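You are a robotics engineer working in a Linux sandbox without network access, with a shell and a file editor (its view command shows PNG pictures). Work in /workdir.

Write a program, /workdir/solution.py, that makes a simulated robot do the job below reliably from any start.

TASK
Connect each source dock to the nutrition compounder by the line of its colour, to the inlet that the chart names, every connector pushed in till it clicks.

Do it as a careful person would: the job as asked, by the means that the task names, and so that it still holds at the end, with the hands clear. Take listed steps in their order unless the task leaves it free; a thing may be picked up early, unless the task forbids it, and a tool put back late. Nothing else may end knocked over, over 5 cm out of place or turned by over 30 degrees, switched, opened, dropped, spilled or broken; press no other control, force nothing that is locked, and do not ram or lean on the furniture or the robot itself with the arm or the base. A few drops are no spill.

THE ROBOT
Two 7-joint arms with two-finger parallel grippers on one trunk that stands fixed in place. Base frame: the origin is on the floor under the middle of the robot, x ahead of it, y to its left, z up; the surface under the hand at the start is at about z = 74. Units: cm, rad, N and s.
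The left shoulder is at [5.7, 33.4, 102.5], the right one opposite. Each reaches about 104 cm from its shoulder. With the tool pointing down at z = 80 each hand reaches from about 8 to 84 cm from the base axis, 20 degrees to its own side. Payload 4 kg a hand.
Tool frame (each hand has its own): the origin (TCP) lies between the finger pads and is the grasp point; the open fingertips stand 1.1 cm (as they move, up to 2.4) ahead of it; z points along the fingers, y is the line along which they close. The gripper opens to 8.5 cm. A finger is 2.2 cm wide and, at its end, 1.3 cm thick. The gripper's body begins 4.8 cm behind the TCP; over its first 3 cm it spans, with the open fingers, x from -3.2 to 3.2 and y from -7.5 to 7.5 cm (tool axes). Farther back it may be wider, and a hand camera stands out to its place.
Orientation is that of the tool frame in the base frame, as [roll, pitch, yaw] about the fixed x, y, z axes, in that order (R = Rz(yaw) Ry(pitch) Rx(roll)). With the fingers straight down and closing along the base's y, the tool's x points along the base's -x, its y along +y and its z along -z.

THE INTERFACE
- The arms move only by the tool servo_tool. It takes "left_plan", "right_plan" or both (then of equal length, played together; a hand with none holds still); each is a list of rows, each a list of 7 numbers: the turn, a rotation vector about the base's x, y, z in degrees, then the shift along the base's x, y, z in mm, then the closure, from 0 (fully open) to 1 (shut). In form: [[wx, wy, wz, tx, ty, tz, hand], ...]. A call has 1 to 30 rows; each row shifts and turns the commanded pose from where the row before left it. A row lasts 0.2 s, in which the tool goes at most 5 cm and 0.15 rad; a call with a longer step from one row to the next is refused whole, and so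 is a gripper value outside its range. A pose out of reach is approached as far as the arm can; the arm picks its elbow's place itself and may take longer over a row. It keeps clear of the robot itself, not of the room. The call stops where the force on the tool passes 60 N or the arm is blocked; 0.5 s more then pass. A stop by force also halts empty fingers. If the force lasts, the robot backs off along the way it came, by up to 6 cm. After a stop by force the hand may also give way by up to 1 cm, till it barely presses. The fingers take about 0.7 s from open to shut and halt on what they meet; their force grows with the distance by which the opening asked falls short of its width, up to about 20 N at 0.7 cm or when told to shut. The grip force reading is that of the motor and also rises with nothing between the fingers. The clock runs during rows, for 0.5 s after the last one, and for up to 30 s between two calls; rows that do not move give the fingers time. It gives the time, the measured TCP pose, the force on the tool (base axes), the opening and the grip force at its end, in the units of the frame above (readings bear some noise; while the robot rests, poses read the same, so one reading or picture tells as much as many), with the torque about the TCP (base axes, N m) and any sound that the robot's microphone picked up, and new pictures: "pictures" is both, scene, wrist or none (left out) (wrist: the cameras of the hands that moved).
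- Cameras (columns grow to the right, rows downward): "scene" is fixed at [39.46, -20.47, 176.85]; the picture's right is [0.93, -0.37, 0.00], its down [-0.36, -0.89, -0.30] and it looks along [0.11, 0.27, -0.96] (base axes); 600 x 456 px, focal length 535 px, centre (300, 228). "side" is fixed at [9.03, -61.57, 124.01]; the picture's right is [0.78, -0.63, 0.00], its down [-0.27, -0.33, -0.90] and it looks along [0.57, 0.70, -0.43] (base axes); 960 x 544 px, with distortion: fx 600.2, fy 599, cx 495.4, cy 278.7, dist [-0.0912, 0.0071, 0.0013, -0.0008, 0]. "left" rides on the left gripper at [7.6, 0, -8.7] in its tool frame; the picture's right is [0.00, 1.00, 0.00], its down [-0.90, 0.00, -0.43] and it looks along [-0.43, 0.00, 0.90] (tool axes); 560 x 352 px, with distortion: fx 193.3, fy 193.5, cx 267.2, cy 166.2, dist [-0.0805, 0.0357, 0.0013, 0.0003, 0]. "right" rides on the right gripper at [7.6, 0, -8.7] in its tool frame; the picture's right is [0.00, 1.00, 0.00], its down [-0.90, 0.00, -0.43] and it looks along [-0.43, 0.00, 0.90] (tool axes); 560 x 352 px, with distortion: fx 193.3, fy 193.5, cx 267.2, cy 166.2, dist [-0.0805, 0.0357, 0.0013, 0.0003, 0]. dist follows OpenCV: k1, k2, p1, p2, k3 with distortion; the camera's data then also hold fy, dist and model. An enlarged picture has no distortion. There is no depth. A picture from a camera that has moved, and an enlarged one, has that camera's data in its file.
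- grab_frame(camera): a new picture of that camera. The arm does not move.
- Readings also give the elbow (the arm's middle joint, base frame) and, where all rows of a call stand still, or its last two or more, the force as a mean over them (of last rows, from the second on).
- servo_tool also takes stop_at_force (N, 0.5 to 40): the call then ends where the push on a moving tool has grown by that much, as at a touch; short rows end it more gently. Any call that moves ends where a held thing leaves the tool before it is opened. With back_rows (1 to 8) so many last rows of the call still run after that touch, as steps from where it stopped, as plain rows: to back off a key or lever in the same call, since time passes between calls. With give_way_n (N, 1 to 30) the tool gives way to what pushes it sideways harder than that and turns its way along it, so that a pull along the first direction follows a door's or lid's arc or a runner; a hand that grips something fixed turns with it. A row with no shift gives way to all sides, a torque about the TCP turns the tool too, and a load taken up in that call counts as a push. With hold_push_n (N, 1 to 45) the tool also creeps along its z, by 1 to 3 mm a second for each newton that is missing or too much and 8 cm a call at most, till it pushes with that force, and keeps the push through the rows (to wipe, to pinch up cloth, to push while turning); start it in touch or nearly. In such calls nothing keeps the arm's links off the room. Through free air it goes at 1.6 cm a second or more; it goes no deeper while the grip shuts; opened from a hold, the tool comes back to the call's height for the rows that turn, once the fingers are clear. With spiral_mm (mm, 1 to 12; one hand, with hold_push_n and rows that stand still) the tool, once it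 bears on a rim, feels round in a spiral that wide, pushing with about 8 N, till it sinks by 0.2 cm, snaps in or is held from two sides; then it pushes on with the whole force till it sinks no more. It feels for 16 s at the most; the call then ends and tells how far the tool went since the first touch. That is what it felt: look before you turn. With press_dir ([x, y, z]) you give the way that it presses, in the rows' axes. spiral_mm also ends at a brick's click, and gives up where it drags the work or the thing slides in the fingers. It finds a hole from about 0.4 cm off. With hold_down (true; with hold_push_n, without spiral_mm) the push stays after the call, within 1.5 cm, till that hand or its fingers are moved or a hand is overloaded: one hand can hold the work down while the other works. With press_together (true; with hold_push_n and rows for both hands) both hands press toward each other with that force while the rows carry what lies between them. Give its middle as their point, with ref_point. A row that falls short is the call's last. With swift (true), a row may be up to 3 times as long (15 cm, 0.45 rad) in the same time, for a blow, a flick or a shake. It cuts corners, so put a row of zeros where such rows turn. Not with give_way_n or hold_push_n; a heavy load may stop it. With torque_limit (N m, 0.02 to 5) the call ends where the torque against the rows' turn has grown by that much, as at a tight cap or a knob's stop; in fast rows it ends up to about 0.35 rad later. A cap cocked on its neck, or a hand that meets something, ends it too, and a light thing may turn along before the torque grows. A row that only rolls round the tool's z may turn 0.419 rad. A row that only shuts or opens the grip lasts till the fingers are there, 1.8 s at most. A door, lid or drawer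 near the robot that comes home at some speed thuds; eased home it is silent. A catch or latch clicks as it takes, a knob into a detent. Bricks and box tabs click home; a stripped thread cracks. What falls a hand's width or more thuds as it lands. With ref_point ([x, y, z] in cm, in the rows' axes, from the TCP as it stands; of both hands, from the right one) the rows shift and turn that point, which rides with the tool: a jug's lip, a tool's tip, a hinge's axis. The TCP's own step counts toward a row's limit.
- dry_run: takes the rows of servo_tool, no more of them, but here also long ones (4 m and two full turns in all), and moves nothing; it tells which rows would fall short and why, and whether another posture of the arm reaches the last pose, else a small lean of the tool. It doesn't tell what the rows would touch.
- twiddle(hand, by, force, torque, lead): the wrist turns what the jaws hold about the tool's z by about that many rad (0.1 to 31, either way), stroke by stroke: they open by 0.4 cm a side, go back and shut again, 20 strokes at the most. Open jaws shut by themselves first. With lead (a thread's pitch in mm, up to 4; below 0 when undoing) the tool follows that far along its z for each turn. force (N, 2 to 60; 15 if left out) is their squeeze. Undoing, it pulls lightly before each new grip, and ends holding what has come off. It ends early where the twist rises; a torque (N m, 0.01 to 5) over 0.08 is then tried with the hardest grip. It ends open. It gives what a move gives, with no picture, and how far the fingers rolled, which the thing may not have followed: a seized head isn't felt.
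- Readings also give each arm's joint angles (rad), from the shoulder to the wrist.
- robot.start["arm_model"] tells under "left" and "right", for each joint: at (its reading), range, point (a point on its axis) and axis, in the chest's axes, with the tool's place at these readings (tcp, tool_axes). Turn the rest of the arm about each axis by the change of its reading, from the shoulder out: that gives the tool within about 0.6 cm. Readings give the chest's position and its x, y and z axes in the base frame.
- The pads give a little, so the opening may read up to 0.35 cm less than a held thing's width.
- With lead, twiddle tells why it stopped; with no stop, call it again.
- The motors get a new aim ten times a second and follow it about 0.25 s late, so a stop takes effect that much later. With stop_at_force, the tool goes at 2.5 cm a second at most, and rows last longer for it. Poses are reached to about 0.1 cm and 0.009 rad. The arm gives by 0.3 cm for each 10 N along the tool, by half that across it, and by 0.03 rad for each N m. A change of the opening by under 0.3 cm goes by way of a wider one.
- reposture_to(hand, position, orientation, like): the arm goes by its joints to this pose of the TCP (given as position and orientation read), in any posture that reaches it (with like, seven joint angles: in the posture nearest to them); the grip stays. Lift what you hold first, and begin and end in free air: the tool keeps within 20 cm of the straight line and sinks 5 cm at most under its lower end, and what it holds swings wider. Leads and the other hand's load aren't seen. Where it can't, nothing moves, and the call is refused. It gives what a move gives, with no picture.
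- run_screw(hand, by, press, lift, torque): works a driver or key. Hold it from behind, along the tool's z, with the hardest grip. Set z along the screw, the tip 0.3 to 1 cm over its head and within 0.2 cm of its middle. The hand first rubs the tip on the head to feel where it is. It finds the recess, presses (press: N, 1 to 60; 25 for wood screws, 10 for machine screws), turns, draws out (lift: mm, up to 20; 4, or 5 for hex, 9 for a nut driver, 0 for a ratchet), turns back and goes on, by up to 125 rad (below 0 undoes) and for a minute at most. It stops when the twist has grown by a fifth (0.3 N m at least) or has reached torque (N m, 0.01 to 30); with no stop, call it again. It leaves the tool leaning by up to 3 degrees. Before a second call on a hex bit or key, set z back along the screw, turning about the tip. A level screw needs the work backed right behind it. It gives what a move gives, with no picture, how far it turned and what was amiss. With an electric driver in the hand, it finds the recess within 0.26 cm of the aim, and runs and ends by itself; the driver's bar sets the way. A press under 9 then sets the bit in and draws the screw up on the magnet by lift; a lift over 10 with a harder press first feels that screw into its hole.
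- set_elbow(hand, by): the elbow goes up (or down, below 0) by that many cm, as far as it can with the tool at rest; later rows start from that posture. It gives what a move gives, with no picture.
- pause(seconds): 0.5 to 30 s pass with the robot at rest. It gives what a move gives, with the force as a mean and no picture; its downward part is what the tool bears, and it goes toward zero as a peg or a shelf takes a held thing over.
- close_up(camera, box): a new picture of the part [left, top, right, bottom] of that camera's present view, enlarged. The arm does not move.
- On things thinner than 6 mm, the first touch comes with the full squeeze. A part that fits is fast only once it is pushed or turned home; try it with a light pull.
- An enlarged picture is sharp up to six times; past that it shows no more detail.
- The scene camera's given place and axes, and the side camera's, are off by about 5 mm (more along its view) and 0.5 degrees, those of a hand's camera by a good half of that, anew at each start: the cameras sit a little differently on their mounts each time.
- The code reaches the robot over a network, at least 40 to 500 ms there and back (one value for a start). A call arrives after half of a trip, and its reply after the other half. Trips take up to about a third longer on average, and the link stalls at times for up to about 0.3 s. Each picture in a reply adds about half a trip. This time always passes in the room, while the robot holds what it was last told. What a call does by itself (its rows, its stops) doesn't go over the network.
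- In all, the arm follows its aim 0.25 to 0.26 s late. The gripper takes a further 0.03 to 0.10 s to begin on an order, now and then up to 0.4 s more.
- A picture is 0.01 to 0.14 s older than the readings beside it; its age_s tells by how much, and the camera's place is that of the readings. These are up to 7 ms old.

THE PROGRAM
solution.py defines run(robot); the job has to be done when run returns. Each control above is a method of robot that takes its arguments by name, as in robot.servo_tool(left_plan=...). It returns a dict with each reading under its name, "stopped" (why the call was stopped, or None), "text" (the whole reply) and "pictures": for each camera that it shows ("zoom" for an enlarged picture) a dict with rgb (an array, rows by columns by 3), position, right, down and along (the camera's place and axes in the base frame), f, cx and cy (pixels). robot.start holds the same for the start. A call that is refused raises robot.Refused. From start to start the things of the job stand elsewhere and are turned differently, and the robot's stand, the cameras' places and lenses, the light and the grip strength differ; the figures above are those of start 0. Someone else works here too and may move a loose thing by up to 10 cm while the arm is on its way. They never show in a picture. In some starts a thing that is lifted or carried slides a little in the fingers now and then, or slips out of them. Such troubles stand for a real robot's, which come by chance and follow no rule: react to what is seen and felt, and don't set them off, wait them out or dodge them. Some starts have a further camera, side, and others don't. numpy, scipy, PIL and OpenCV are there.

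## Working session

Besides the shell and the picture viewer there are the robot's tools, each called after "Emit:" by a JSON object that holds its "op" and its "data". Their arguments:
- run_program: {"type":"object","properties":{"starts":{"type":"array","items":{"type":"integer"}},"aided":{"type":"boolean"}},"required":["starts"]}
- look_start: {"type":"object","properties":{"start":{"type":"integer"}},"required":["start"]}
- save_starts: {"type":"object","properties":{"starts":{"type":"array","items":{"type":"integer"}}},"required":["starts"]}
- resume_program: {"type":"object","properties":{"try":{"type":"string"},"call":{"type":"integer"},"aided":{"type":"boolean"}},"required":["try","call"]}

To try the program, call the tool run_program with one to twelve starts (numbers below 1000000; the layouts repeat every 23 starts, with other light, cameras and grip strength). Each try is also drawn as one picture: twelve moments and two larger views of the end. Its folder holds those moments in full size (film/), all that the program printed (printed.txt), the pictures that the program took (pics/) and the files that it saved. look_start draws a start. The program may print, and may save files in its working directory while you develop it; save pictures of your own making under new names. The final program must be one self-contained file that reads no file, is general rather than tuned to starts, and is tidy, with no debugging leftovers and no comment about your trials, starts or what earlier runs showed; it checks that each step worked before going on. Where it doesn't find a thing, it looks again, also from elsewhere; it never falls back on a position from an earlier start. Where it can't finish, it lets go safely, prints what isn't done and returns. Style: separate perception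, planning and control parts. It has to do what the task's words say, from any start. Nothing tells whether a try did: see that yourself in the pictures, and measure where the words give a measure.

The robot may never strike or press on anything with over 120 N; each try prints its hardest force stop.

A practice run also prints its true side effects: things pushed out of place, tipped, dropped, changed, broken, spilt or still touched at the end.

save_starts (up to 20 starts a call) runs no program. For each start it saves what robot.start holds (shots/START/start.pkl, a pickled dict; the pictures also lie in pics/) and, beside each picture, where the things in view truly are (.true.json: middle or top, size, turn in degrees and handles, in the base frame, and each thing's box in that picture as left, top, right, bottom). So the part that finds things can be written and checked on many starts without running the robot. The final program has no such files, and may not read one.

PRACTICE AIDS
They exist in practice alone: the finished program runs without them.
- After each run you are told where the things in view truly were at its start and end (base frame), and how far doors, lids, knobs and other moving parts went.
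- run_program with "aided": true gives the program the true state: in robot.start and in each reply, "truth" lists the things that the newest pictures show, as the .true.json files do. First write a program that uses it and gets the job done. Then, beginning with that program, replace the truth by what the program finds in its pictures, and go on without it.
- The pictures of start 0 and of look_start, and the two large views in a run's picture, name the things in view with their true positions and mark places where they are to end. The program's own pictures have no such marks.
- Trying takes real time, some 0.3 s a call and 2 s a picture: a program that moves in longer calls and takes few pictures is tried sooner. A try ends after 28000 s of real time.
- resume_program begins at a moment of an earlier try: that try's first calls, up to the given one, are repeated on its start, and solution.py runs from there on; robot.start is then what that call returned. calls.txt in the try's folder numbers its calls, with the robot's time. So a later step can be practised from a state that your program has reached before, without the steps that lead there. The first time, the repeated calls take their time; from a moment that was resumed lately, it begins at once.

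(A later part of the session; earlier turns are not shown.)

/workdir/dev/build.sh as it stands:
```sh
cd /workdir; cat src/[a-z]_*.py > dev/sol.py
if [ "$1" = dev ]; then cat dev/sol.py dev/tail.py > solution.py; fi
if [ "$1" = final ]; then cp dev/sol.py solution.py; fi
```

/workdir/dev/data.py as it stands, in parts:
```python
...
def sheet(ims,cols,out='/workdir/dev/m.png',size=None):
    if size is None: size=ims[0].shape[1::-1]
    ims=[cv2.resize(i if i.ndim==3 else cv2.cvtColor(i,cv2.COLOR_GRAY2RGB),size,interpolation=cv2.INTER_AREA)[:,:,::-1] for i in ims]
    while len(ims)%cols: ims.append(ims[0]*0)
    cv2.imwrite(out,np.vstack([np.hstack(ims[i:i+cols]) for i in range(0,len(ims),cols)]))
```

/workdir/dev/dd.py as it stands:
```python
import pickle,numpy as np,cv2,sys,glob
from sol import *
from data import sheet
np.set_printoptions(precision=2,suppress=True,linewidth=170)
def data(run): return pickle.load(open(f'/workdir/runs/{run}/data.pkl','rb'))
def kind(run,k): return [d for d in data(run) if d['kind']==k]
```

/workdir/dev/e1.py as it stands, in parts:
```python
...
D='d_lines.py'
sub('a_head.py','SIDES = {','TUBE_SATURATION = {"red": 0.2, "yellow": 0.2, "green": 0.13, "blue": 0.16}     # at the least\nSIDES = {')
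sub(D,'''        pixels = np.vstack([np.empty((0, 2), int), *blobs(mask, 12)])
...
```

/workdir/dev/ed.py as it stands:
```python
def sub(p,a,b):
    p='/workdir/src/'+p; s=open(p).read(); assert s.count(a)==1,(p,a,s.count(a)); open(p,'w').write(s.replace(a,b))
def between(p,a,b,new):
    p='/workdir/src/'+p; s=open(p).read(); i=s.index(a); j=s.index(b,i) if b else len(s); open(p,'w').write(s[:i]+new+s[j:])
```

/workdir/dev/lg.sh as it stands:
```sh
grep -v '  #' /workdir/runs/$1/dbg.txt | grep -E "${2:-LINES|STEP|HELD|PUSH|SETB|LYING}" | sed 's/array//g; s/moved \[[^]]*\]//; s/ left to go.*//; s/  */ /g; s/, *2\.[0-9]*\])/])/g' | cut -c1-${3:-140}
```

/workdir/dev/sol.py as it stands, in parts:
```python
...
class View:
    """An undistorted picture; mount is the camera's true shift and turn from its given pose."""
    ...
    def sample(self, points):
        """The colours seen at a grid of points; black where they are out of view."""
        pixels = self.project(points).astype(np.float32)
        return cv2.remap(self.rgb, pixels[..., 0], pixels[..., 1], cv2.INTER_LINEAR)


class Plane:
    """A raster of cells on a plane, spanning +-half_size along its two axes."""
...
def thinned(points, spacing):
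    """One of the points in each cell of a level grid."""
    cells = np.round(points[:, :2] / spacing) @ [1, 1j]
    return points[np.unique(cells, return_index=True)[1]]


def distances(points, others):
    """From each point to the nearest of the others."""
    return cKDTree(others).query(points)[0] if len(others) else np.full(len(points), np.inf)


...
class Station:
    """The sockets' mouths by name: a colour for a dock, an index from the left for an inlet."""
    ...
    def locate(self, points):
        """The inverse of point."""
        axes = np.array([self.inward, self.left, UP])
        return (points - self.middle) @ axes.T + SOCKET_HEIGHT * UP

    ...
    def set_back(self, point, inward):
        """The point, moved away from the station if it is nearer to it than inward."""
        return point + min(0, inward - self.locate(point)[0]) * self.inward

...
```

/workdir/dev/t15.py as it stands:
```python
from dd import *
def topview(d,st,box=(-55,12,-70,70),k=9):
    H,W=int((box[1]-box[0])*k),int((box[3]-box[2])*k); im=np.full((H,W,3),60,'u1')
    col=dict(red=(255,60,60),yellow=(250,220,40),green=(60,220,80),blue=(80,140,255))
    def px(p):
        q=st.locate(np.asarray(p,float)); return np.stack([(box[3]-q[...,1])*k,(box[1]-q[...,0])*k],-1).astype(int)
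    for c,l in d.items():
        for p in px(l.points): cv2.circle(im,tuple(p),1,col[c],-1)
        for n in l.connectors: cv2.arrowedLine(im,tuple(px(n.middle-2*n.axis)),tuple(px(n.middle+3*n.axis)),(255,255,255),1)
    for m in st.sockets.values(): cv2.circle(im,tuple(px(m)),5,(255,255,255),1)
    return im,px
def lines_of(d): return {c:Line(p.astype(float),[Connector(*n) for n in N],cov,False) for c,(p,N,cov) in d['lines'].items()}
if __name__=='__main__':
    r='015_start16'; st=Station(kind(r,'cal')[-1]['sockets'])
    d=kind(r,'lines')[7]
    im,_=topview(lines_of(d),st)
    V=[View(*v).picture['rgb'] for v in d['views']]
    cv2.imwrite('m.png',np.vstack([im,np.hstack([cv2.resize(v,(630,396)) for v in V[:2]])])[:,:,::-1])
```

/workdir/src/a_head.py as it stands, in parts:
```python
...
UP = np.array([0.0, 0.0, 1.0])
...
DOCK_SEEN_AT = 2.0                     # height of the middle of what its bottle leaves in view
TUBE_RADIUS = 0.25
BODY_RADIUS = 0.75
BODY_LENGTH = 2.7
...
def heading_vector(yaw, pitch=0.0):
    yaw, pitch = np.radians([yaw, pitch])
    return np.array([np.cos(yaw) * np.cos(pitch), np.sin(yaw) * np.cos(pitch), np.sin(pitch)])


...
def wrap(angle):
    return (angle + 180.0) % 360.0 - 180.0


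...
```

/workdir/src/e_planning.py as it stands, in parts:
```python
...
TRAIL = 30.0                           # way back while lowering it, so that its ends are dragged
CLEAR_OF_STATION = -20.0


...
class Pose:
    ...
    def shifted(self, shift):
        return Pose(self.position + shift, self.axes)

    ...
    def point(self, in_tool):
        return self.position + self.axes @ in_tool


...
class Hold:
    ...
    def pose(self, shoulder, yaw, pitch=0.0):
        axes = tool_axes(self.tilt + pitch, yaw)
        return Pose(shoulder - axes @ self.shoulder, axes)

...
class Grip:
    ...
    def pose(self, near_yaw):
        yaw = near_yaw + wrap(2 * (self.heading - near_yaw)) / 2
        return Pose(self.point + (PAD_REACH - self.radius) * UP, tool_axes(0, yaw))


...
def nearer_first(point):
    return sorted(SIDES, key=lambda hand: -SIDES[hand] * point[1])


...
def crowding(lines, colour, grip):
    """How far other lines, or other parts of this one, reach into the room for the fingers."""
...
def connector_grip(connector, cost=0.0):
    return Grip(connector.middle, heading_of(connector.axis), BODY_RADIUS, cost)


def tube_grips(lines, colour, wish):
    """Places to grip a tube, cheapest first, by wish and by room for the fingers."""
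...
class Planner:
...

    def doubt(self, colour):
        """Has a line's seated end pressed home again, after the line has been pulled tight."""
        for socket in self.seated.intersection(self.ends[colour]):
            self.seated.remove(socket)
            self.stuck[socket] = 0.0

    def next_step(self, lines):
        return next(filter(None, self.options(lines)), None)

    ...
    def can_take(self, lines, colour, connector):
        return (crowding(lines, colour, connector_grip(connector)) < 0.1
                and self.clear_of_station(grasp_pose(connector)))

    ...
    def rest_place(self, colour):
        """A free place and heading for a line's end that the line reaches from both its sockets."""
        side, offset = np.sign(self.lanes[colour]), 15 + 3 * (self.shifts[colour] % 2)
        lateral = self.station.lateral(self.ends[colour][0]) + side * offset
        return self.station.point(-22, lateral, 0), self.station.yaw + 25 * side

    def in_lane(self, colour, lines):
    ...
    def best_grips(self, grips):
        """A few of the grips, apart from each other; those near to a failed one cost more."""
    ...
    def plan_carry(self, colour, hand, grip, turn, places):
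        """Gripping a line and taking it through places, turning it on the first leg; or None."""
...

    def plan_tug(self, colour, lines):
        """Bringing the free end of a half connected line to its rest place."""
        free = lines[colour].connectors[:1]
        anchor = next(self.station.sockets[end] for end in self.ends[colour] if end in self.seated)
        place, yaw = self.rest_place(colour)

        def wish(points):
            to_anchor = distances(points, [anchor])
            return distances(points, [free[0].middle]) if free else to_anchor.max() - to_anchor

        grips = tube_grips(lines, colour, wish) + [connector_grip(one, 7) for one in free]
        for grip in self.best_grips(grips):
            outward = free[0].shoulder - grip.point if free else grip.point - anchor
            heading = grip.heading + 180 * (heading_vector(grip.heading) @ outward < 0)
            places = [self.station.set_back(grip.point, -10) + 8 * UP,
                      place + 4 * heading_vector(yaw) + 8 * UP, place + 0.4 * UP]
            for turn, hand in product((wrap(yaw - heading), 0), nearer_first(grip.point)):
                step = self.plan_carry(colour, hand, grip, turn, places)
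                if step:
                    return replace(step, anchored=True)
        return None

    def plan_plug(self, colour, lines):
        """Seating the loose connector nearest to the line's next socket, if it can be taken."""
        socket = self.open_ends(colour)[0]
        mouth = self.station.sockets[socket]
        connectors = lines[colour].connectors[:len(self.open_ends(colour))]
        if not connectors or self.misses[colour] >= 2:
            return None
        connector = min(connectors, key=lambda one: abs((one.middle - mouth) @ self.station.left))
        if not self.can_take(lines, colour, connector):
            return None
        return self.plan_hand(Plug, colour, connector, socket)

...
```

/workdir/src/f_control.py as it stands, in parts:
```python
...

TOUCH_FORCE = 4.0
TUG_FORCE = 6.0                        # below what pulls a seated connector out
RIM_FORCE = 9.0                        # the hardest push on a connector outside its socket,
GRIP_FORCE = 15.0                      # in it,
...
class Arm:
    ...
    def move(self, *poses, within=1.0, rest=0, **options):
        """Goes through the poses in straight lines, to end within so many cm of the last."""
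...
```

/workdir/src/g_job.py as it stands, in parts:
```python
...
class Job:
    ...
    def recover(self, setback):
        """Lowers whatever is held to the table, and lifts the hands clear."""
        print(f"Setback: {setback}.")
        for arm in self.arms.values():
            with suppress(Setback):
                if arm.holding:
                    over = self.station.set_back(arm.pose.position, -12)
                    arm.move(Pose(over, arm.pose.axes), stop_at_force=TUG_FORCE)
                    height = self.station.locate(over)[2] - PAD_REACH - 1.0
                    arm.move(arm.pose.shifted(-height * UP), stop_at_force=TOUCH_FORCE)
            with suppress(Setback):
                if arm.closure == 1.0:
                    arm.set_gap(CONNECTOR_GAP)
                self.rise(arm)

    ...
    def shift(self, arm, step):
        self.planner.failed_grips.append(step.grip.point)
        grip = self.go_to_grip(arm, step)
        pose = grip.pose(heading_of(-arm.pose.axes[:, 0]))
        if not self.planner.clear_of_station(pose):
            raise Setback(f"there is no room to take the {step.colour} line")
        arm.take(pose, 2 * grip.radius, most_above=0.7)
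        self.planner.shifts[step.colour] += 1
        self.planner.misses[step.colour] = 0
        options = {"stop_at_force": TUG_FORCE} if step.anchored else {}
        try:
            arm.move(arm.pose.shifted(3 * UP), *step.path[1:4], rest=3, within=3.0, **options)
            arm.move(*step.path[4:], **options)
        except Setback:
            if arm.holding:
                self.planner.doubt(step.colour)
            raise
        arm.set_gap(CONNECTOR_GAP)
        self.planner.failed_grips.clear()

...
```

View /workdir/dev/m.png

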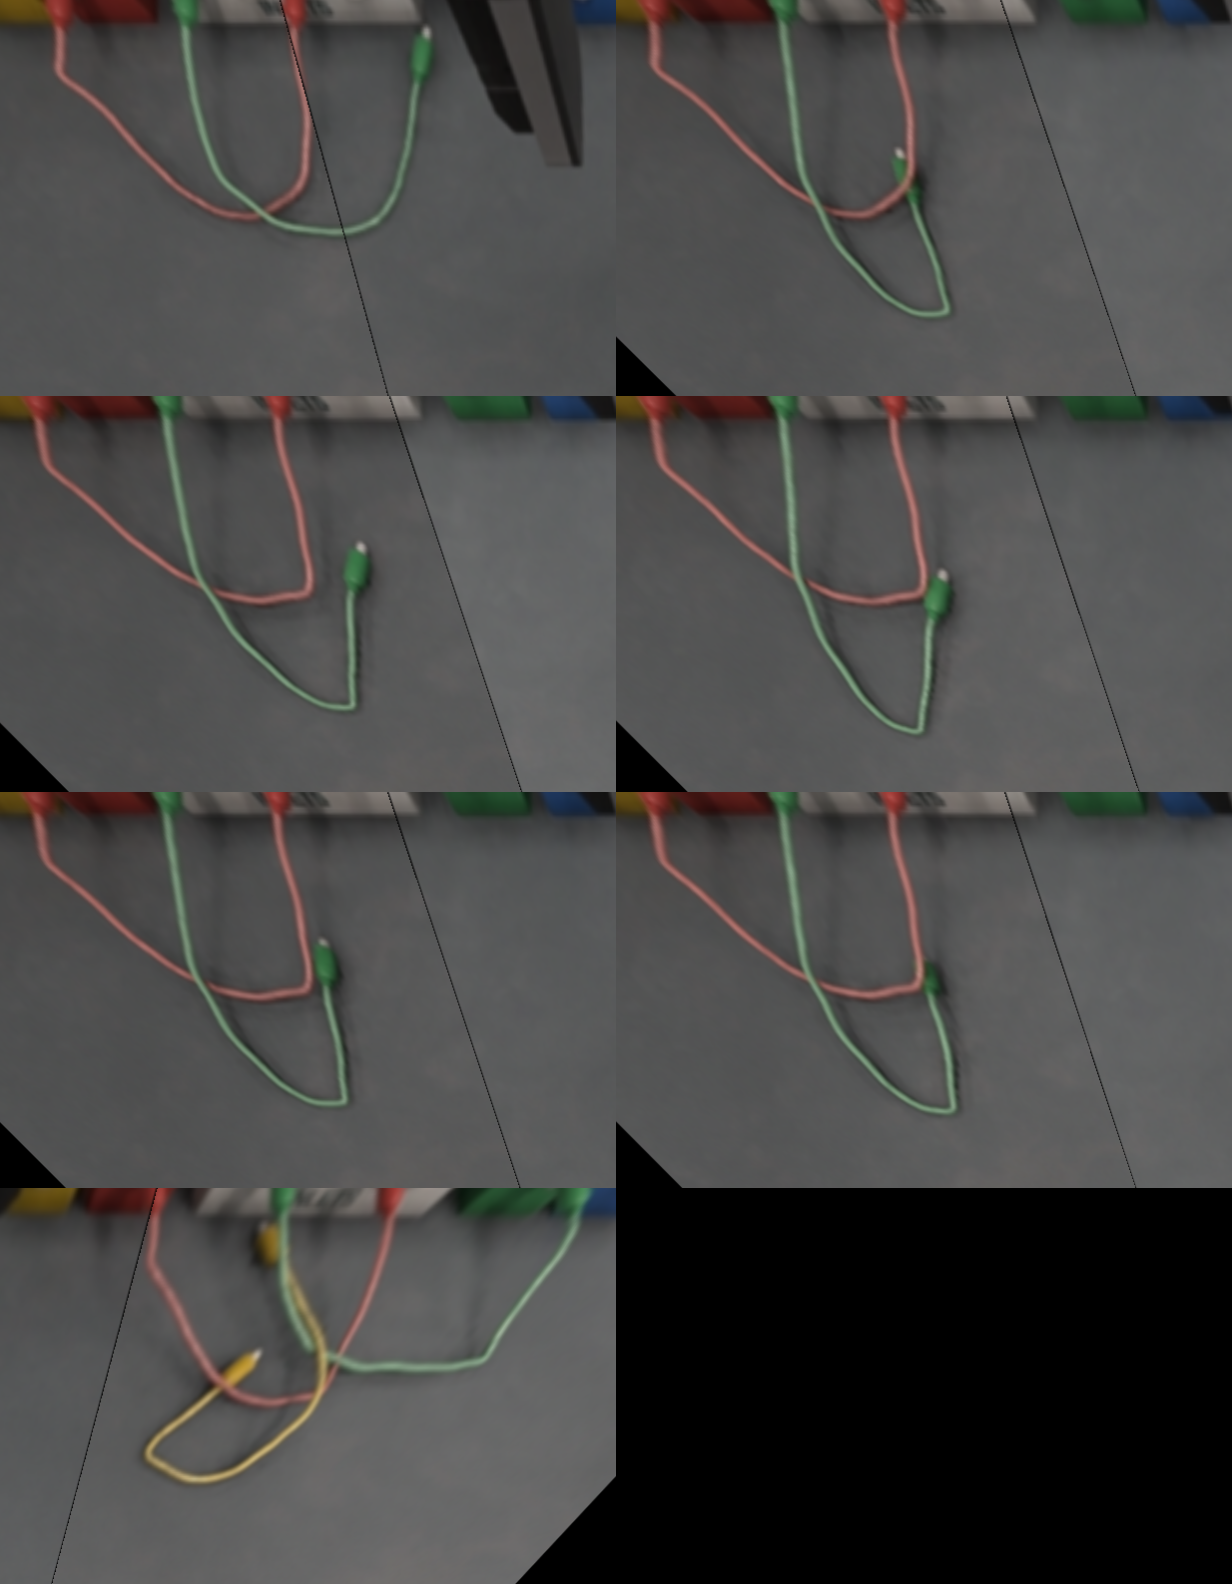

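```bash
cd /workdir; awk '$1>2055 && $1<2165' runs/023_start47/dbg.txt | sed 's/ q \[[^]]*\]//; s/stopped in row.*asked;/STOP/; s/the commanded.*got//' | cut -c1-130 | grep -v zoom; echo; awk '$1>645 && $1<680' runs/021_start47/dbg.txt | sed 's/ q \[[^]]*\]//; s/stopped in row.*asked;/STOP/; s/the commanded.*got//' | cut -c1-150 | grep -v zoom
```

```text
2055.7   #943 repos l 0 [51.0, 18.61, 103.99] F [0.4, 0.0, 0.6] o 2.7  
2057.5   #944 servo l 6 [60.62, 18.47, 87.26] F [-1.1, -0.2, 0.1] o 1.67  
2057.5 LINES 0.5s r[] y[(-2, 21, 20)] g[] b[]
2059.3   #946 servo l 3 [60.54, 18.52, 78.25] F [-0.1, -0.7, 0.2] o 1.67  
2060.0   #947 servo l 1 [60.54, 18.51, 77.94] F [0.8, -0.1, 0.2] o 1.67  
2061.6   #948 servo l 1 [60.54, 18.54, 76.41] F [-0.8, 0.1, 0.5] o 1.67 STOP  
2062.6   #949 servo l 1 [60.54, 18.53, 76.42] F [0.1, -0.1, 0.2] o 0.46  
2073.4   #950 servo l 20 [44.79, 20.38, 84.71] F [2.1, -1.9, -0.1] o 0.46 STOP  
2073.4 SETBACK the left hand was stopped: STOP 
2074.1   #951 servo l 1 [44.75, 20.41, 84.65] F [3.0, -2.0, -0.9] o 0.46  
2077.6   #952 servo l 3 [44.92, 20.44, 77.28] F [2.5, -2.2, 0.2] o 0.46  
2079.7   #953 servo l 1 [44.98, 20.4, 77.3] F [0.5, 0.0, 0.3] o 2.75  
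2081.7   #954 servo l 7 [44.69, 20.56, 103.57] F [1.2, 0.5, -0.2] o 2.75  
2084.8   #955 repos l 0 [44.0, 46.0, 111.97] F [0.2, -0.5, 0.7] o 2.75  
2087.1   #956 repos r 0 [44.01, -45.96, 111.97] F [-0.6, 0.3, -0.5] o 2.73  
2087.1 LINES 1.7s r*[] y*[(-13, 7, -40), (-20, 13, 150)] g*[] b[(-23, -52, -30), (-27, -62, -10)]
2087.1 STEP 0.1s ('Reseat', 'yellow', 'left') (array([-0.01,  2.2 ,  5.  ]), 1)
2091.3   #961 repos r 0 [29.98, -60.01, 109.96] F [0.8, 0.2, -0.4] o 2.73  
2095.7   #962 repos l 0 [50.95, 2.23, 104.08] F [-0.2, -0.4, -0.4] o 2.75  
2097.5   #963 servo l 6 [65.29, 2.21, 91.26] F [0.2, -0.1, -0.6] o 2.75  
2098.5   #964 servo l 2 [67.56, 2.17, 84.76] F [0.0, -0.4, 0.8] o 2.75  
2100.7   #965 servo l 2 [68.71, 2.24, 80.84] F [0.3, 0.4, 0.5] o 2.75  
2101.4   #966 servo l 1 [68.71, 2.24, 80.88] F [-0.2, -0.7, 1.1] o 2.75  
2102.3   #967 servo l 1 [65.6, 2.42, 80.52] F [-0.1, 0.0, 0.1] o 2.75  
2103.1   #968 servo l 1 [65.61, 2.13, 80.22] F [0.1, 0.2, 1.0] o 2.75  
2104.3   #969 servo l 1 [65.61, 2.14, 80.23] F [-0.3, 0.6, 0.2] o 0.35  
2105.4   #970 servo l 3 [65.7, 2.04, 80.21] F [-1.5, 0.4, 0.4] o 0.35  
2106.6   #971 servo l 3 [65.7, 2.08, 80.23] F [-2.3, 0.2, 0.9] o 0.35  
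2107.8   #972 servo l 3 [65.78, 2.17, 80.27] F [-4.3, -0.5, 1.4] o 0.35  
2109.0   #973 servo l 3 [65.82, 2.21, 80.31] F [-5.3, -0.1, 0.7] o 0.35  
2110.2   #974 servo l 3 [65.9, 2.09, 80.22] F [-8.5, -0.6, 0.5] o 0.35  
2111.3   #975 servo l 3 [66.08, 2.17, 80.28] F [-9.3, 1.3, 0.2] o 0.35  pop
2112.5   #976 servo l 3 [66.09, 2.15, 80.25] F [-10.9, -0.2, 0.0] o 0.35  
2113.7   #977 servo l 3 [66.13, 2.1, 80.28] F [-14.7, -0.7, -0.3] o 0.35  
2114.8   #978 servo l 3 [66.15, 2.07, 80.1] F [-16.9, 0.2, -0.2] o 0.35  
2116.0   #979 servo l 3 [66.16, 2.18, 80.33] F [-18.0, 0.2, -0.6] o 0.35  
2117.2   #980 servo l 3 [66.14, 2.06, 80.27] F [-21.8, 0.6, -0.8] o 0.35  
2118.4   #981 servo l 3 [66.17, 2.21, 80.2] F [-23.6, -1.8, -0.9] o 0.35  
2119.6   #982 servo l 3 [66.18, 2.11, 80.25] F [-27.5, -0.7, -0.1] o 0.35  
2120.3   #983 servo l 1 [66.13, 2.39, 80.59] F [-17.2, -0.4, 1.5] o 0.35  
2120.3 PUSH [-0.02 27.5 ] snaps 5 grip 30.2 left to go [ 0.03 -0.19 -0.29]
2122.9   #984 servo l 1 [65.89, 2.22, 80.46] F [-0.2, 0.4, -0.6] o 2.65  
2125.0   #985 servo l 8 [52.04, 2.7, 103.99] F [-0.8, 0.1, 0.7] o 2.65  
2129.7   #986 repos l 0 [36.02, 40.05, 110.0] F [0.5, 0.2, 1.4] o 2.65  
2131.6   #987 repos r 0 [36.02, -39.92, 110.01] F [-0.3, 0.1, -0.4] o 2.73  
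2135.2   #988 repos l 0 [51.04, 14.03, 104.06] F [-0.3, 0.5, -0.5] o 2.63  
2137.2   #989 servo l 7 [65.84, 13.96, 98.01] F [0.2, -0.5, 0.3] o 2.67  
2139.6   #991 servo l 5 [50.95, 14.06, 104.09] F [-0.1, -0.1, 0.4] o 2.67  
2139.6 GAP red red -0.04
2139.6 GAP 1 yellow None
2139.6 GAP yellow yellow None
2139.6 GAP 0 green -0.02
2141.7   #992 repos l 0 [50.98, 17.05, 104.03] F [-1.0, 0.6, 0.3] o 2.65  
2143.4   #993 servo l 6 [63.86, 16.92, 100.09] F [0.3, 0.5, 0.4] o 2.65  
2144.9   #995 servo l 4 [50.94, 16.95, 104.19] F [0.4, 1.2, -1.1] o 2.65  
2144.9 GAP red red 0.0
2144.9 GAP 1 yellow None
2144.9 GAP yellow yellow None
2144.9 GAP 0 green 0.0
2146.2   #996 repos l 0 [51.0, 12.07, 104.07] F [0.6, -0.4, -0.9] o 2.65  
2147.9   #997 servo l 6 [64.94, 12.11, 101.98] F [0.0, 1.0, -0.4] o 2.65  
2149.5   #999 servo l 4 [50.9, 11.96, 104.21] F [0.8, 0.6, 0.6] o 2.69  
2149.5 GAP red red -0.02
2149.5 GAP 1 yellow None
2149.5 GAP yellow yellow None
2149.5 GAP 0 green -0.02
2153.6   #1000 repos l 0 [36.03, 40.08, 110.01] F [0.6, -0.8, -0.3] o 2.63  
2157.4   #1001 repos r 0 [50.91, -13.99, 104.08] F [0.3, 0.3, 0.7] o 2.73  
2159.3   #1002 servo r 7 [66.03, -14.08, 97.98] F [-0.2, -0.3, -0.2] o 2.73  
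2161.0   #1004 servo r 5 [50.99, -13.81, 104.15] F [0.2, -0.3, 0.6] o 2.73  
2161.0 GAP 2 red 0.02
2161.0 GAP green green 0.02
2161.0 GAP 3 blue None
2161.0 GAP blue blue None
2164.7   #1005 repos r 0 [36.0, -40.01, 110.0] F [0.5, 0.3, 0.1] o 2.73  
2164.7 LINES 1.8s r*[] y*[(-2, 4, 0), (-13, 7, -50)] g*[] b[(-23, -52, -30), (-27, -62, -10)]
2164.7 STEP 0.5s ('Shift', 'yellow', 'left') (array([-22.5 ,  11.45,   2.35]), array([-41.  ,  51.  ,   2.75]), False)

 646.2   #373 repos l 0 [33.0, 32.0, 113.98] F [0.4, -0.6, 0.6] o 2.68  
 648.1   #374 repos r 0 [33.02, -31.97, 114.01] F [-0.6, 0.6, 0.0] o 2.76  
 648.1 LINES 1.8s r*[] y[(-1, 26, 30)] g*[] b[(-27, -62, -10), (-23, -51, -20)]
 648.1 STEP 0.4s ('Shift', 'yellow', 'left') (array([-14.54,  17.23,   2.35]), array([-22.  ,  20.21,   2.75]), True)
 655.1   #379 repos l 0 [51.02, 17.19, 104.05] F [-0.8, -0.2, 0.7] o 2.68  
 656.9   #380 servo l 6 [56.6, 17.23, 87.2] F [0.1, -0.2, 0.0] o 1.7  
 656.9 LINES 0.4s r*[] y[(-13, 2, 30)] g[] b[]
 658.5   #382 servo l 3 [56.63, 17.42, 78.02] F [0.1, 0.0, -0.1] o 1.7  
 659.3   #383 servo l 1 [56.71, 17.24, 78.11] F [0.1, 0.3, 0.2] o 1.7  
 660.1   #384 servo l 1 [56.77, 17.17, 77.96] F [-0.8, 0.2, 0.1] o 1.7  
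 661.7   #385 servo l 1 [56.56, 17.18, 76.43] F [-1.1, -0.7, 1.0] o 1.7 STOP  
 662.7   #386 servo l 1 [56.56, 17.18, 76.43] F [-0.5, 0.6, 0.3] o 0.44  
 669.0   #387 servo l 12 [53.52, 21.18, 84.55] F [3.3, -3.7, -0.6] o 0.44 STOP  
 669.0 SETBACK the left hand was stopped: STOP 
 669.8   #388 servo l 1 [53.54, 21.2, 84.5] F [2.8, -3.1, 0.5] o 0.44  
 673.2   #389 servo l 3 [53.44, 20.94, 77.34] F [2.3, -3.7, 1.8] o 0.44  
 675.0   #390 servo l 1 [53.52, 20.85, 77.32] F [0.3, 0.3, 0.0] o 2.71  
 677.0   #391 servo l 7 [50.88, 21.02, 104.23] F [-0.3, -0.1, -1.4] o 2.71  
```

```bash
cd /workdir/dev; python3 - <<'E'
from ed import *
sub('g_job.py','''        options = {"stop_at_force": TUG_FORCE} if step.anchored else {}
        try:
            arm.move(arm.pose.shifted(3 * UP), *step.path[1:4], rest=3, within=3.0, **options)
            arm.move(*step.path[4:], **options)
        except Setback:
            if arm.holding:
                self.planner.doubt(step.colour)
            raise
''','''        options = {"stop_at_force": TOUCH_FORCE} if step.anchored else {}
        arm.move(arm.pose.shifted(3 * UP), *step.path[1:4], rest=3, within=3.0, **options)
        arm.move(*step.path[4:], **options)
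''')
sub('g_job.py','stop_at_force=TUG_FORCE','stop_at_force=TOUCH_FORCE')
sub('f_control.py','''TOUCH_FORCE = 4.0
TUG_FORCE = 6.0                        # below what pulls a seated connector out
''','''TOUCH_FORCE = 4.0                      # well below what pulls a seated connector out
''')
between('e_planning.py','    def doubt(self','    def next_step','')
sub('a_head.py','''TUBE_RADIUS = 0.25
''','''LINE_LENGTH = 43.0                     # from shoulder to shoulder
TUBE_RADIUS = 0.25
''')
sub('e_planning.py','''CLEAR_OF_STATION = -20.0
''','''REST_PLACES = ((-22, 15), (-22, 18), (-17, 25))    # for a loose end: (inward, beside its inlet)
CLEAR_OF_STATION = -20.0
''')
sub('e_planning.py','''        return (crowding(lines, colour, connector_grip(connector)) < 0.1
''','''        """Whether there is room for the hand; less is asked if shifting the line has not helped."""
        most = 0.1 + 0.5 * max(0, self.shifts[colour] - 2)
        return (crowding(lines, colour, connector_grip(connector)) < most
''')
sub('e_planning.py','''        side, offset = np.sign(self.lanes[colour]), 15 + 3 * (self.shifts[colour] % 2)
        lateral = self.station.lateral(self.ends[colour][0]) + side * offset
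        return self.station.point(-22, lateral, 0), self.station.yaw + 25 * side
''','''        side = np.sign(self.lanes[colour])
        inward, offset = REST_PLACES[self.shifts[colour] % len(REST_PLACES)]
        lateral = self.station.lateral(self.ends[colour][0]) + side * offset
        return self.station.point(inward, lateral, 0), self.station.yaw + 25 * side

    def tethered(self, place, anchor, length):
        """The place, moved sideways and if need be inward till it is within length of a socket."""
        inward, left, height = self.station.locate(place)
        inward, at = max(inward, -length), self.station.locate(anchor)[1]
        play = np.sqrt(length ** 2 - inward ** 2)
        return self.station.point(inward, np.clip(left, at - play, at + play), height)
''')
between('e_planning.py','    def plan_tug(','    def plan_plug(','''    def plan_tug(self, colour, lines):
        """Bringing the free end of a half connected line towards its rest place."""
        free = lines[colour].connectors[:1]
        anchor = next(self.station.sockets[end] for end in self.ends[colour] if end in self.seated)
        rest, yaw = self.rest_place(colour)

        def wish(points):
            to_anchor = distances(points, [anchor])
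            return distances(points, [free[0].middle]) if free else to_anchor.max() - to_anchor

        grips = tube_grips(lines, colour, wish) + [connector_grip(one, 7) for one in free]
        for grip in self.best_grips(grips):
            outward = free[0].shoulder - grip.point if free else grip.point - anchor
            heading = grip.heading + 180 * (heading_vector(grip.heading) @ outward < 0)
            spanned = np.linalg.norm(outward)
            place = self.tethered(rest, anchor, LINE_LENGTH - spanned - 4 if free else spanned + 2)
            places = [self.station.set_back(grip.point, -10) + 8 * UP,
                      place + 4 * heading_vector(yaw) + 8 * UP, place + 0.4 * UP]
            for turn, hand in product((wrap(yaw - heading), 0), nearer_first(grip.point)):
                step = self.plan_carry(colour, hand, grip, turn, places)
                if step:
                    return replace(step, anchored=True)
        return None

''')
E
grep -n TUG_FORCE ../src/*; sh build.sh; cat > t32.py <<'E'
from t15 import *
import pickle
from scipy.sparse.csgraph import dijkstra
for r in ['022_start100','022_start102','022_start105']:
    d=kind(r,'lines')[0]
    for c,(p,N,cov) in d['lines'].items():
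        if len(N)==2 and not cov:
            q=np.vstack([N[0][0],N[1][0],thinned(p.astype(float),0.5)])[:,:2]
            T=cKDTree(q); G=T.sparse_distance_matrix(T,2.0)
            print(r,c,round(dijkstra(G.tocsr(),indices=0)[1],1))
E
python3 t32.py
```

```text
022_start100 yellow 43.0
022_start100 green 43.6
022_start100 blue 43.1
022_start102 red 43.1
022_start102 green 43.6
022_start102 blue 43.2
022_start105 red 43.4
022_start105 yellow 43.8
022_start105 green 43.1
```

```bash
cd /workdir/dev; python3 - <<'E'
from ed import *
sub('e_planning.py','''            spanned = np.linalg.norm(outward)
            place = self.tethered(rest, anchor, LINE_LENGTH - spanned - 4 if free else spanned + 2)
''','''            span = np.linalg.norm(outward)
            length = LINE_LENGTH - span - 4 if free else span + 2
            place = self.tethered(rest, anchor, max(length, 16))
''')
E
cat > scen2.py <<'E'

def _D(where, skip, at): return dict(where=where, skip=skip, at=at)
_SCEN = [{('plug', k): _D('insert', 0, .95) for k in (2, 5, 8, 11)}, {('plug', k): _D('insert', 0, .95) for k in (1, 3, 5, 7, 9, 11)},
 {('plug', k): _D('measure_hold', 0, .7) for k in (2, 5, 8, 11)}]
def _PICK(robot):
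    import os
    return int(abs(robot.start['right_position'][1]) * 100)
E
cd ..; sh dev/build.sh dev; cat dev/scen2.py dev/faults.py >> solution.py; python3 -c "import ast;ast.parse(open('solution.py').read())"; rm -f runs/023_*/data.pkl
```

```text
(no output)
```

Emit:
{"op": "run_program", "data": {"starts": [47,30,56,3,11,19], "aided": true}}

```text
start 47: the program ran to its end; ended at 1228 s after 672 calls; force stops 0; side effects: none; picture: runs/024_start47/film.png
truly, at the start (base frame, cm): yellow line middle [50.8, -12.3, 74.3]; yellow connector middle [61.8, -4.6, 74.7], turned -85.0 degrees; yellow connector middle [62.5, -18.6, 74.7], turned -88.0 degrees; red line middle [50.5, 37.4, 74.3]; red connector middle [63.7, 38.6, 74.7], turned -117.0 degrees; red connector middle [57.4, 26.1, 74.7], turned -117.0 degrees; green line middle [50.6, -13.8, 74.5]; green connector middle [63.8, -13.5, 74.7], turned -121.0 degrees; green connector middle [56.7, -25.6, 74.7], turned -121.0 degrees; blue line middle [53.3, 18.9, 74.3]; blue connector middle [66.5, 18.1, 74.7], turned -125.0 degrees; blue connector middle [58.5, 6.7, 74.7], turned -125.0 degrees; glucose bottle middle [76.3, 17.0, 87.9], turned -90.0 degrees; amino acid bottle middle [76.3, 25.5, 87.9], turned -90.0 degrees; saline bottle middle [76.3, -17.0, 87.9], turned -90.0 degrees; sterile water bottle middle [76.3, -25.5, 87.9], turned -90.0 degrees
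truly, at the end (base frame, cm): yellow line middle [60.1, 14.3, 77.4]; yellow connector middle [70.2, 25.5, 79.0], turned -90.0 degrees; yellow connector middle [70.1, 2.2, 79.0], turned -92.0 degrees; red line middle [59.6, 7.6, 76.5]; red connector middle [69.9, 17.0, 78.9], turned -90.0 degrees; red connector middle [70.1, -2.2, 79.0], turned -91.0 degrees; green line middle [60.2, -5.2, 77.1]; green connector middle [70.1, 6.6, 79.0], turned -89.0 degrees; green connector middle [70.1, -17.0, 79.0], turned -90.0 degrees; blue line middle [59.5, -15.9, 76.8]; blue connector middle [70.1, -6.6, 79.0], turned -90.0 degrees; blue connector middle [70.1, -25.5, 78.9], turned -90.0 degrees
Setback: the right hand was stopped: the held thing left the tool.
Setback: the left hand was stopped: the held thing left the tool.
Setback: the left hand was stopped: the held thing left the tool.
Setback: the right hand was stopped: the held thing left the tool.
Setback: there is no room to take the green line.
Setback: the left hand was stopped: the held thing left the tool.
Setback: the left hand was stopped: the held thing left the tool.
Setback: the left hand was stopped: stopped in row 6 (left hand): the force on the tool changed by as much as was asked; the commanded pose now lies on the row's line, as far along as the tool got.
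Setback: a finger came down on something.
Setback: a finger came down on something.
All eight connectors have clicked in.

start 30: the program ran to its end; ended at 855 s after 459 calls; force stops 0; side effects: none; picture: runs/024_start30/film.png
truly, at the start (base frame, cm): yellow line middle [49.0, -10.8, 74.4]; yellow connector middle [53.1, 2.0, 74.7], turned -51.0 degrees; yellow connector middle [61.9, -9.0, 74.7], turned -51.0 degrees; red line middle [55.6, 32.7, 74.3]; red connector middle [68.8, 32.6, 74.7], turned -122.0 degrees; red connector middle [61.4, 20.7, 74.7], turned -122.0 degrees; green line middle [52.9, -30.1, 74.3]; green connector middle [60.7, -19.4, 74.7], turned -68.0 degrees; green connector middle [66.0, -32.4, 74.7], turned -68.0 degrees; blue line middle [48.7, -0.4, 74.3]; blue connector middle [61.9, 0.4, 74.7], turned -118.0 degrees; blue connector middle [55.4, -11.9, 74.7], turned -118.0 degrees; saline bottle middle [76.2, -22.0, 87.9], turned -90.0 degrees; sterile water bottle middle [76.2, -30.5, 87.9], turned -90.0 degrees; glucose bottle middle [76.3, 12.0, 87.9], turned -90.0 degrees; amino acid bottle middle [76.3, 20.5, 87.9], turned -90.0 degrees
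truly, at the end (base frame, cm): yellow line middle [60.2, 8.5, 77.3]; yellow connector middle [70.2, 20.5, 79.0], turned -90.0 degrees; yellow connector middle [70.1, -2.8, 79.0], turned -90.0 degrees; red line middle [59.6, 2.3, 76.7]; red connector middle [70.2, 12.0, 79.0], turned -90.0 degrees; red connector middle [70.1, -7.2, 78.9], turned -90.0 degrees; green line middle [60.3, -10.1, 76.7]; green connector middle [70.1, 1.6, 79.0], turned -90.0 degrees; green connector middle [70.1, -22.0, 79.0], turned -90.0 degrees; blue line middle [59.6, -21.1, 76.5]; blue connector middle [70.1, -11.6, 79.0], turned -89.0 degrees; blue connector middle [70.1, -30.5, 78.9], turned -89.0 degrees
Setback: the right hand was stopped: the held thing left the tool.
Setback: the left hand was stopped: the held thing left the tool.
Setback: the left hand was stopped: the held thing left the tool.
Setback: the right hand was stopped: the held thing left the tool.
All eight connectors have clicked in.

start 56: the program ran to its end; ended at 770 s after 458 calls; force stops 0; side effects: none; picture: runs/024_start56/film.png
truly, at the start (base frame, cm): yellow line middle [51.9, -17.6, 74.3]; yellow connector middle [65.1, -15.4, 74.7], turned -112.0 degrees; yellow connector middle [59.7, -28.3, 74.7], turned -112.0 degrees; red line middle [54.2, 15.3, 74.3]; red connector middle [60.2, 27.2, 74.7], turned -59.0 degrees; red connector middle [67.5, 15.2, 74.7], turned -59.0 degrees; green line middle [49.3, -33.4, 74.4]; green connector middle [56.0, -22.1, 74.8], turned -63.0 degrees; green connector middle [62.7, -34.4, 74.7], turned -63.0 degrees; blue line middle [48.7, 0.0, 74.3]; blue connector middle [61.5, 3.6, 74.7], turned -106.0 degrees; blue connector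 middle [57.7, -9.8, 74.7], turned -106.0 degrees; glucose bottle middle [76.3, 7.0, 87.9], turned -90.0 degrees; amino acid bottle middle [76.3, 15.5, 87.9], turned -90.0 degrees; saline bottle middle [76.2, -27.0, 87.9], turned -90.0 degrees
truly, at the end (base frame, cm): yellow line middle [60.1, 3.7, 77.2]; yellow connector middle [70.1, 15.5, 79.0], turned -90.0 degrees; yellow connector middle [70.1, -7.8, 79.0], turned -90.0 degrees; red line middle [59.6, -2.7, 76.8]; red connector middle [70.2, 7.0, 79.0], turned -90.0 degrees; red connector middle [70.1, -12.2, 79.0], turned -90.0 degrees; green line middle [60.2, -15.1, 76.9]; green connector middle [70.1, -3.4, 79.0], turned -89.0 degrees; green connector middle [70.1, -27.0, 79.0], turned -91.0 degrees; blue line middle [59.6, -26.0, 76.9]; blue connector middle [70.1, -16.6, 79.0], turned -90.0 degrees; blue connector middle [70.1, -35.5, 79.0], turned -91.0 degrees
Setback: the right hand was stopped: the held thing left the tool.
Setback: the left hand was stopped: the held thing left the tool.
Setback: the right hand was stopped: the held thing left the tool.
Setback: the left hand was stopped: the held thing left the tool.
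All eight connectors have clicked in.

start 3: the program ran to its end; ended at 1455 s after 697 calls; force stops 0; side effects: none; picture: runs/024_start3/film.png
truly, at the start (base frame, cm): yellow line middle [56.3, -20.5, 74.3]; yellow connector middle [67.3, -14.5, 74.7], turned -97.0 degrees; yellow connector middle [67.9, -26.9, 74.7], turned -89.0 degrees; red line middle [53.3, 19.1, 74.3]; red connector middle [60.7, 30.1, 74.7], turned -65.0 degrees; red connector middle [66.5, 17.4, 74.7], turned -65.0 degrees; green line middle [55.1, -19.1, 74.5]; green connector middle [70.8, -22.2, 74.7], turned -122.0 degrees; green connector middle [50.6, -33.7, 74.7], turned -168.0 degrees; blue line middle [54.6, -1.6, 74.3]; blue connector middle [65.4, 6.1, 74.7], turned -87.0 degrees; blue connector middle [66.3, -7.9, 74.7], turned -87.0 degrees; amino acid bottle middle [76.3, 15.5, 87.9], turned -90.0 degrees; glucose bottle middle [76.3, 7.0, 87.9], turned -90.0 degrees; saline bottle middle [76.2, -27.0, 87.9], turned -90.0 degrees; sterile water bottle middle [76.2, -35.5, 87.9], turned -90.0 degrees
truly, at the end (base frame, cm): yellow line middle [60.1, 3.9, 77.3]; yellow connector middle [70.1, 15.5, 79.0], turned -90.0 degrees; yellow connector middle [70.1, -7.8, 79.0], turned -90.0 degrees; red line middle [59.7, -2.0, 76.6]; red connector middle [70.1, 7.0, 78.9], turned -90.0 degrees; red connector middle [70.1, -12.2, 79.0], turned -92.0 degrees; green line middle [60.3, -15.6, 77.0]; green connector middle [70.1, -3.4, 79.0], turned -89.0 degrees; green connector middle [70.1, -27.0, 79.0], turned -90.0 degrees; blue line middle [59.5, -26.0, 76.7]; blue connector middle [70.1, -16.6, 79.0], turned -90.0 degrees; blue connector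 middle [70.0, -35.5, 78.9], turned -90.0 degrees
Setback: the left hand was stopped: the held thing left the tool.
Setback: the right hand was stopped: the held thing left the tool.
Setback: the left hand was stopped: the held thing left the tool.
Setback: the left hand was stopped: stopped in row 8 (left hand): the force on the tool changed by as much as was asked; the commanded pose now lies on the row's line, as far along as the tool got.
Setback: a finger came down on something.
Setback: a finger came down on something.
Setback: the left hand was stopped: stopped in row 4 (left hand): the force on the tool changed by as much as was asked; the commanded pose now lies on the row's line, as far along as the tool got.
Setback: the right hand was stopped: the held thing left the tool.
All eight connectors have clicked in.

start 11: the program ran to its end; ended at 745 s after 438 calls; force stops 0; side effects: none; picture: runs/024_start11/film.png
truly, at the start (base frame, cm): yellow line middle [56.3, 2.9, 74.3]; yellow connector middle [68.5, 8.2, 74.7], turned -98.0 degrees; yellow connector middle [66.5, -5.6, 74.7], turned -98.0 degrees; red line middle [43.3, 21.1, 74.5]; red connector middle [49.5, 32.7, 74.7], turned -60.0 degrees; red connector middle [56.8, 20.7, 74.8], turned -62.0 degrees; green line middle [56.3, -36.6, 74.3]; green connector middle [67.5, -29.4, 74.7], turned -89.0 degrees; green connector middle [67.8, -43.4, 74.7], turned -89.0 degrees; blue line middle [51.3, 18.2, 74.4]; blue connector middle [64.6, 18.7, 74.7], turned -119.0 degrees; blue connector middle [57.7, 6.6, 74.8], turned -119.0 degrees; saline bottle middle [76.3, -17.0, 87.9], turned -90.0 degrees; sterile water bottle middle [76.3, -25.5, 87.9], turned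 -90.0 degrees; glucose bottle middle [76.3, 17.0, 87.9], turned -90.0 degrees; amino acid bottle middle [76.3, 25.5, 87.9], turned -90.0 degrees
truly, at the end (base frame, cm): yellow line middle [60.1, 13.8, 77.2]; yellow connector middle [70.1, 25.5, 79.0], turned -90.0 degrees; yellow connector middle [70.1, 2.2, 79.0], turned -90.0 degrees; red line middle [59.6, 7.3, 76.8]; red connector middle [70.1, 17.0, 79.0], turned -90.0 degrees; red connector middle [70.1, -2.2, 79.0], turned -90.0 degrees; green line middle [60.3, -5.1, 76.8]; green connector middle [70.1, 6.6, 79.0], turned -90.0 degrees; green connector middle [70.1, -17.0, 79.0], turned -90.0 degrees; blue line middle [59.5, -16.1, 76.8]; blue connector middle [70.1, -6.6, 79.0], turned -90.0 degrees; blue connector middle [70.2, -25.5, 79.0], turned -90.0 degrees
Setback: the right hand was stopped: the held thing left the tool.
Setback: the left hand was stopped: the held thing left the tool.
Setback: the left hand was stopped: the held thing left the tool.
Setback: the right hand was stopped: the held thing left the tool.
All eight connectors have clicked in.

start 19: the program ran to its end; ended at 1268 s after 659 calls; force stops 0; side effects: none; picture: runs/024_start19/film.png
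truly, at the start (base frame, cm): yellow line middle [51.7, -4.9, 74.3]; yellow connector middle [59.2, 6.0, 74.7], turned -66.0 degrees; yellow connector middle [64.9, -6.8, 74.7], turned -66.0 degrees; red line middle [50.7, 46.8, 74.3]; red connector middle [63.3, 51.1, 74.7], turned -103.0 degrees; red connector middle [60.1, 37.4, 74.7], turned -103.0 degrees; green line middle [59.7, -20.3, 74.3]; green connector middle [70.2, -12.2, 74.7], turned -84.0 degrees; green connector middle [71.7, -26.1, 74.7], turned -84.0 degrees; blue line middle [56.9, 21.8, 74.3]; blue connector middle [67.7, 29.6, 74.7], turned -86.0 degrees; blue connector middle [68.7, 15.6, 74.7], turned -86.0 degrees; saline bottle middle [76.2, -7.0, 87.9], turned -90.0 degrees; glucose bottle middle [76.3, 27.0, 87.9], turned -90.0 degrees; amino acid bottle middle [76.3, 35.5, 87.9], turned -90.0 degrees; sterile water bottle middle [76.2, -15.5, 87.9], turned -90.0 degrees
truly, at the end (base frame, cm): yellow line middle [60.1, 24.0, 77.3]; yellow connector middle [70.1, 35.5, 79.0], turned -90.0 degrees; yellow connector middle [70.1, 12.2, 79.0], turned -90.0 degrees; red line middle [59.6, 17.9, 76.8]; red connector middle [70.1, 27.0, 79.0], turned -90.0 degrees; red connector middle [70.1, 7.8, 79.0], turned -92.0 degrees; green line middle [60.3, 4.9, 76.8]; green connector middle [70.1, 16.6, 79.0], turned -90.0 degrees; green connector middle [70.1, -7.0, 79.0], turned -90.0 degrees; blue line middle [59.6, -6.4, 76.8]; blue connector middle [70.1, 3.4, 79.0], turned -90.0 degrees; blue connector middle [70.1, -15.5, 79.0], turned -90.0 degrees
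Setback: the right hand was stopped: the held thing left the tool.
Setback: the left hand was stopped: the held thing left the tool.
Setback: the right hand was stopped: the held thing left the tool.
Setback: the left hand was stopped: the held thing left the tool.
Setback: the left hand was stopped: stopped in row 8 (left hand): the force on the tool changed by as much as was asked; the commanded pose now lies on the row's line, as far along as the tool got.
Setback: a finger came down on something.
Setback: a finger came down on something.
All eight connectors have clicked in.
```

```bash
cd /workdir; sh dev/lg.sh 024_start19 'STEP|SETB|FAULT' 110 | sed 's/stopped in row.*//' | tail -n 12; sh dev/lg.sh 024_start3 'STEP|SETB|FAULT' 110 | sed 's/stopped in row.*//' | tail -n 19 | head -14; cd dev; cat > t33.py <<'E'
from t15 import *
import sys
ims=[]
for r in sys.argv[1:]:
    D=data(r); st=Station([d for d in D if d['kind']=='cal'][-1]['sockets'])
    L=[d for d in D if d['kind']=='lines' and d.get('step') and d['step'][1]=='yellow' and 1 in d['seated']]
    for d in L[1:7]:
        v=View(*d['views'][1]); v2=View(*d['views'][0])
        p=Plane(st.point(-12,14,0),-st.left,-st.inward,(20,16),10)
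        a=v.sample(p.points); b=v2.sample(p.points)
        im=np.where(a.max(2,keepdims=True)>0,a,b).astype('u1').copy()
        g=d['step'][3][0]; cv2.circle(im,(int((34-g[1])*10),int((4-g[0])*10)),7,(255,255,255),1)
        cv2.putText(im,'%s %d %s'%(r[-2:],d['t'],d['step'][0]),(5,310),0,.5,(255,255,255))
        ims.append(im)
sheet(ims,3,size=(400,320))
E
python3 t33.py 024_start19 024_start3
```

```text
 904.6 SETBACK the left hand was stopped: the held thing left the tool
 913.5 STEP 0.5s ('Shift', 'yellow', 'left') (([-16.45, 15.2 ]), ([-21.87, 2.21]), True)
 952.6 STEP 0.5s ('Shift', 'yellow', 'left') (([-13.32, 15.02]), ([-17. , 27.21]), True)
 977.0 SETBACK the left hand was stopped: 
1028.5 STEP 0.4s ('Shift', 'red', 'left') (([-12.37, 21.95]), ([-17. , 22.78]), True)
1042.7 SETBACK a finger came down on something
1050.9 STEP 0.4s ('Shift', 'red', 'left') (([-12.63, 21.86]), ([-17. , 22.78]), True)
1065.4 SETBACK a finger came down on something
1073.3 STEP 0.4s ('Shift', 'red', 'left') (([-15.91, 18.35]), ([-17. , 22.78]), True)
1108.7 STEP 0.0s ('Plug', 'red', 'left') (([-12.97, 26.81, 0.75]), 'red')
1157.9 STEP 0.4s ('Shift', 'yellow', 'left') (([-12.77, 18.71]), ([-22. , 17.21]), True)
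1193.8 STEP 0.0s ('Plug', 'yellow', 'left') (([-16.06, 21.15, 0.75]), 'yellow')
 775.9 SETBACK the left hand was stopped: the held thing left the tool
 786.1 STEP 0.5s ('Shift', 'yellow', 'left') (([-16.57, 15.15]), ([-21.94, 2.19]), True)
 845.9 STEP 0.4s ('Shift', 'yellow', 'left') (([-13.54, 14.99]), ([-17. , 27.19]), True)
 879.6 SETBACK the left hand was stopped: 
 943.4 STEP 0.6s ('Shift', 'red', 'left') (([-13.89, 19.88]), ([-17. , 22.82]), True)
 965.0 SETBACK a finger came down on something
 983.3 STEP 0.5s ('Shift', 'red', 'left') (([-14.14, 19.82]), ([-17. , 22.82]), True)
1008.0 SETBACK a finger came down on something
1023.9 STEP 0.4s ('Shift', 'red', 'left') (([-17.17, 16.32]), ([-17. , 22.82]), True)
1074.2 STEP 0.1s ('Plug', 'red', 'left') (([-13.11, 26.82, 0.75]), 'red')
1129.7 STEP 0.4s ('Shift', 'yellow', 'left') (([-11.98, 18.54]), ([-22. , 17.19]), True)
1164.1 SETBACK the left hand was stopped: 
1183.3 STEP 0.1s ('Plug', 'yellow', 'left') (([-20.9 , 19.05, 0.75]), 'yellow')
1246.4 STEP 0.1s ('Plug', 'blue', 'right') (([-21.85, -50.3 , 0.75]), 3)
```

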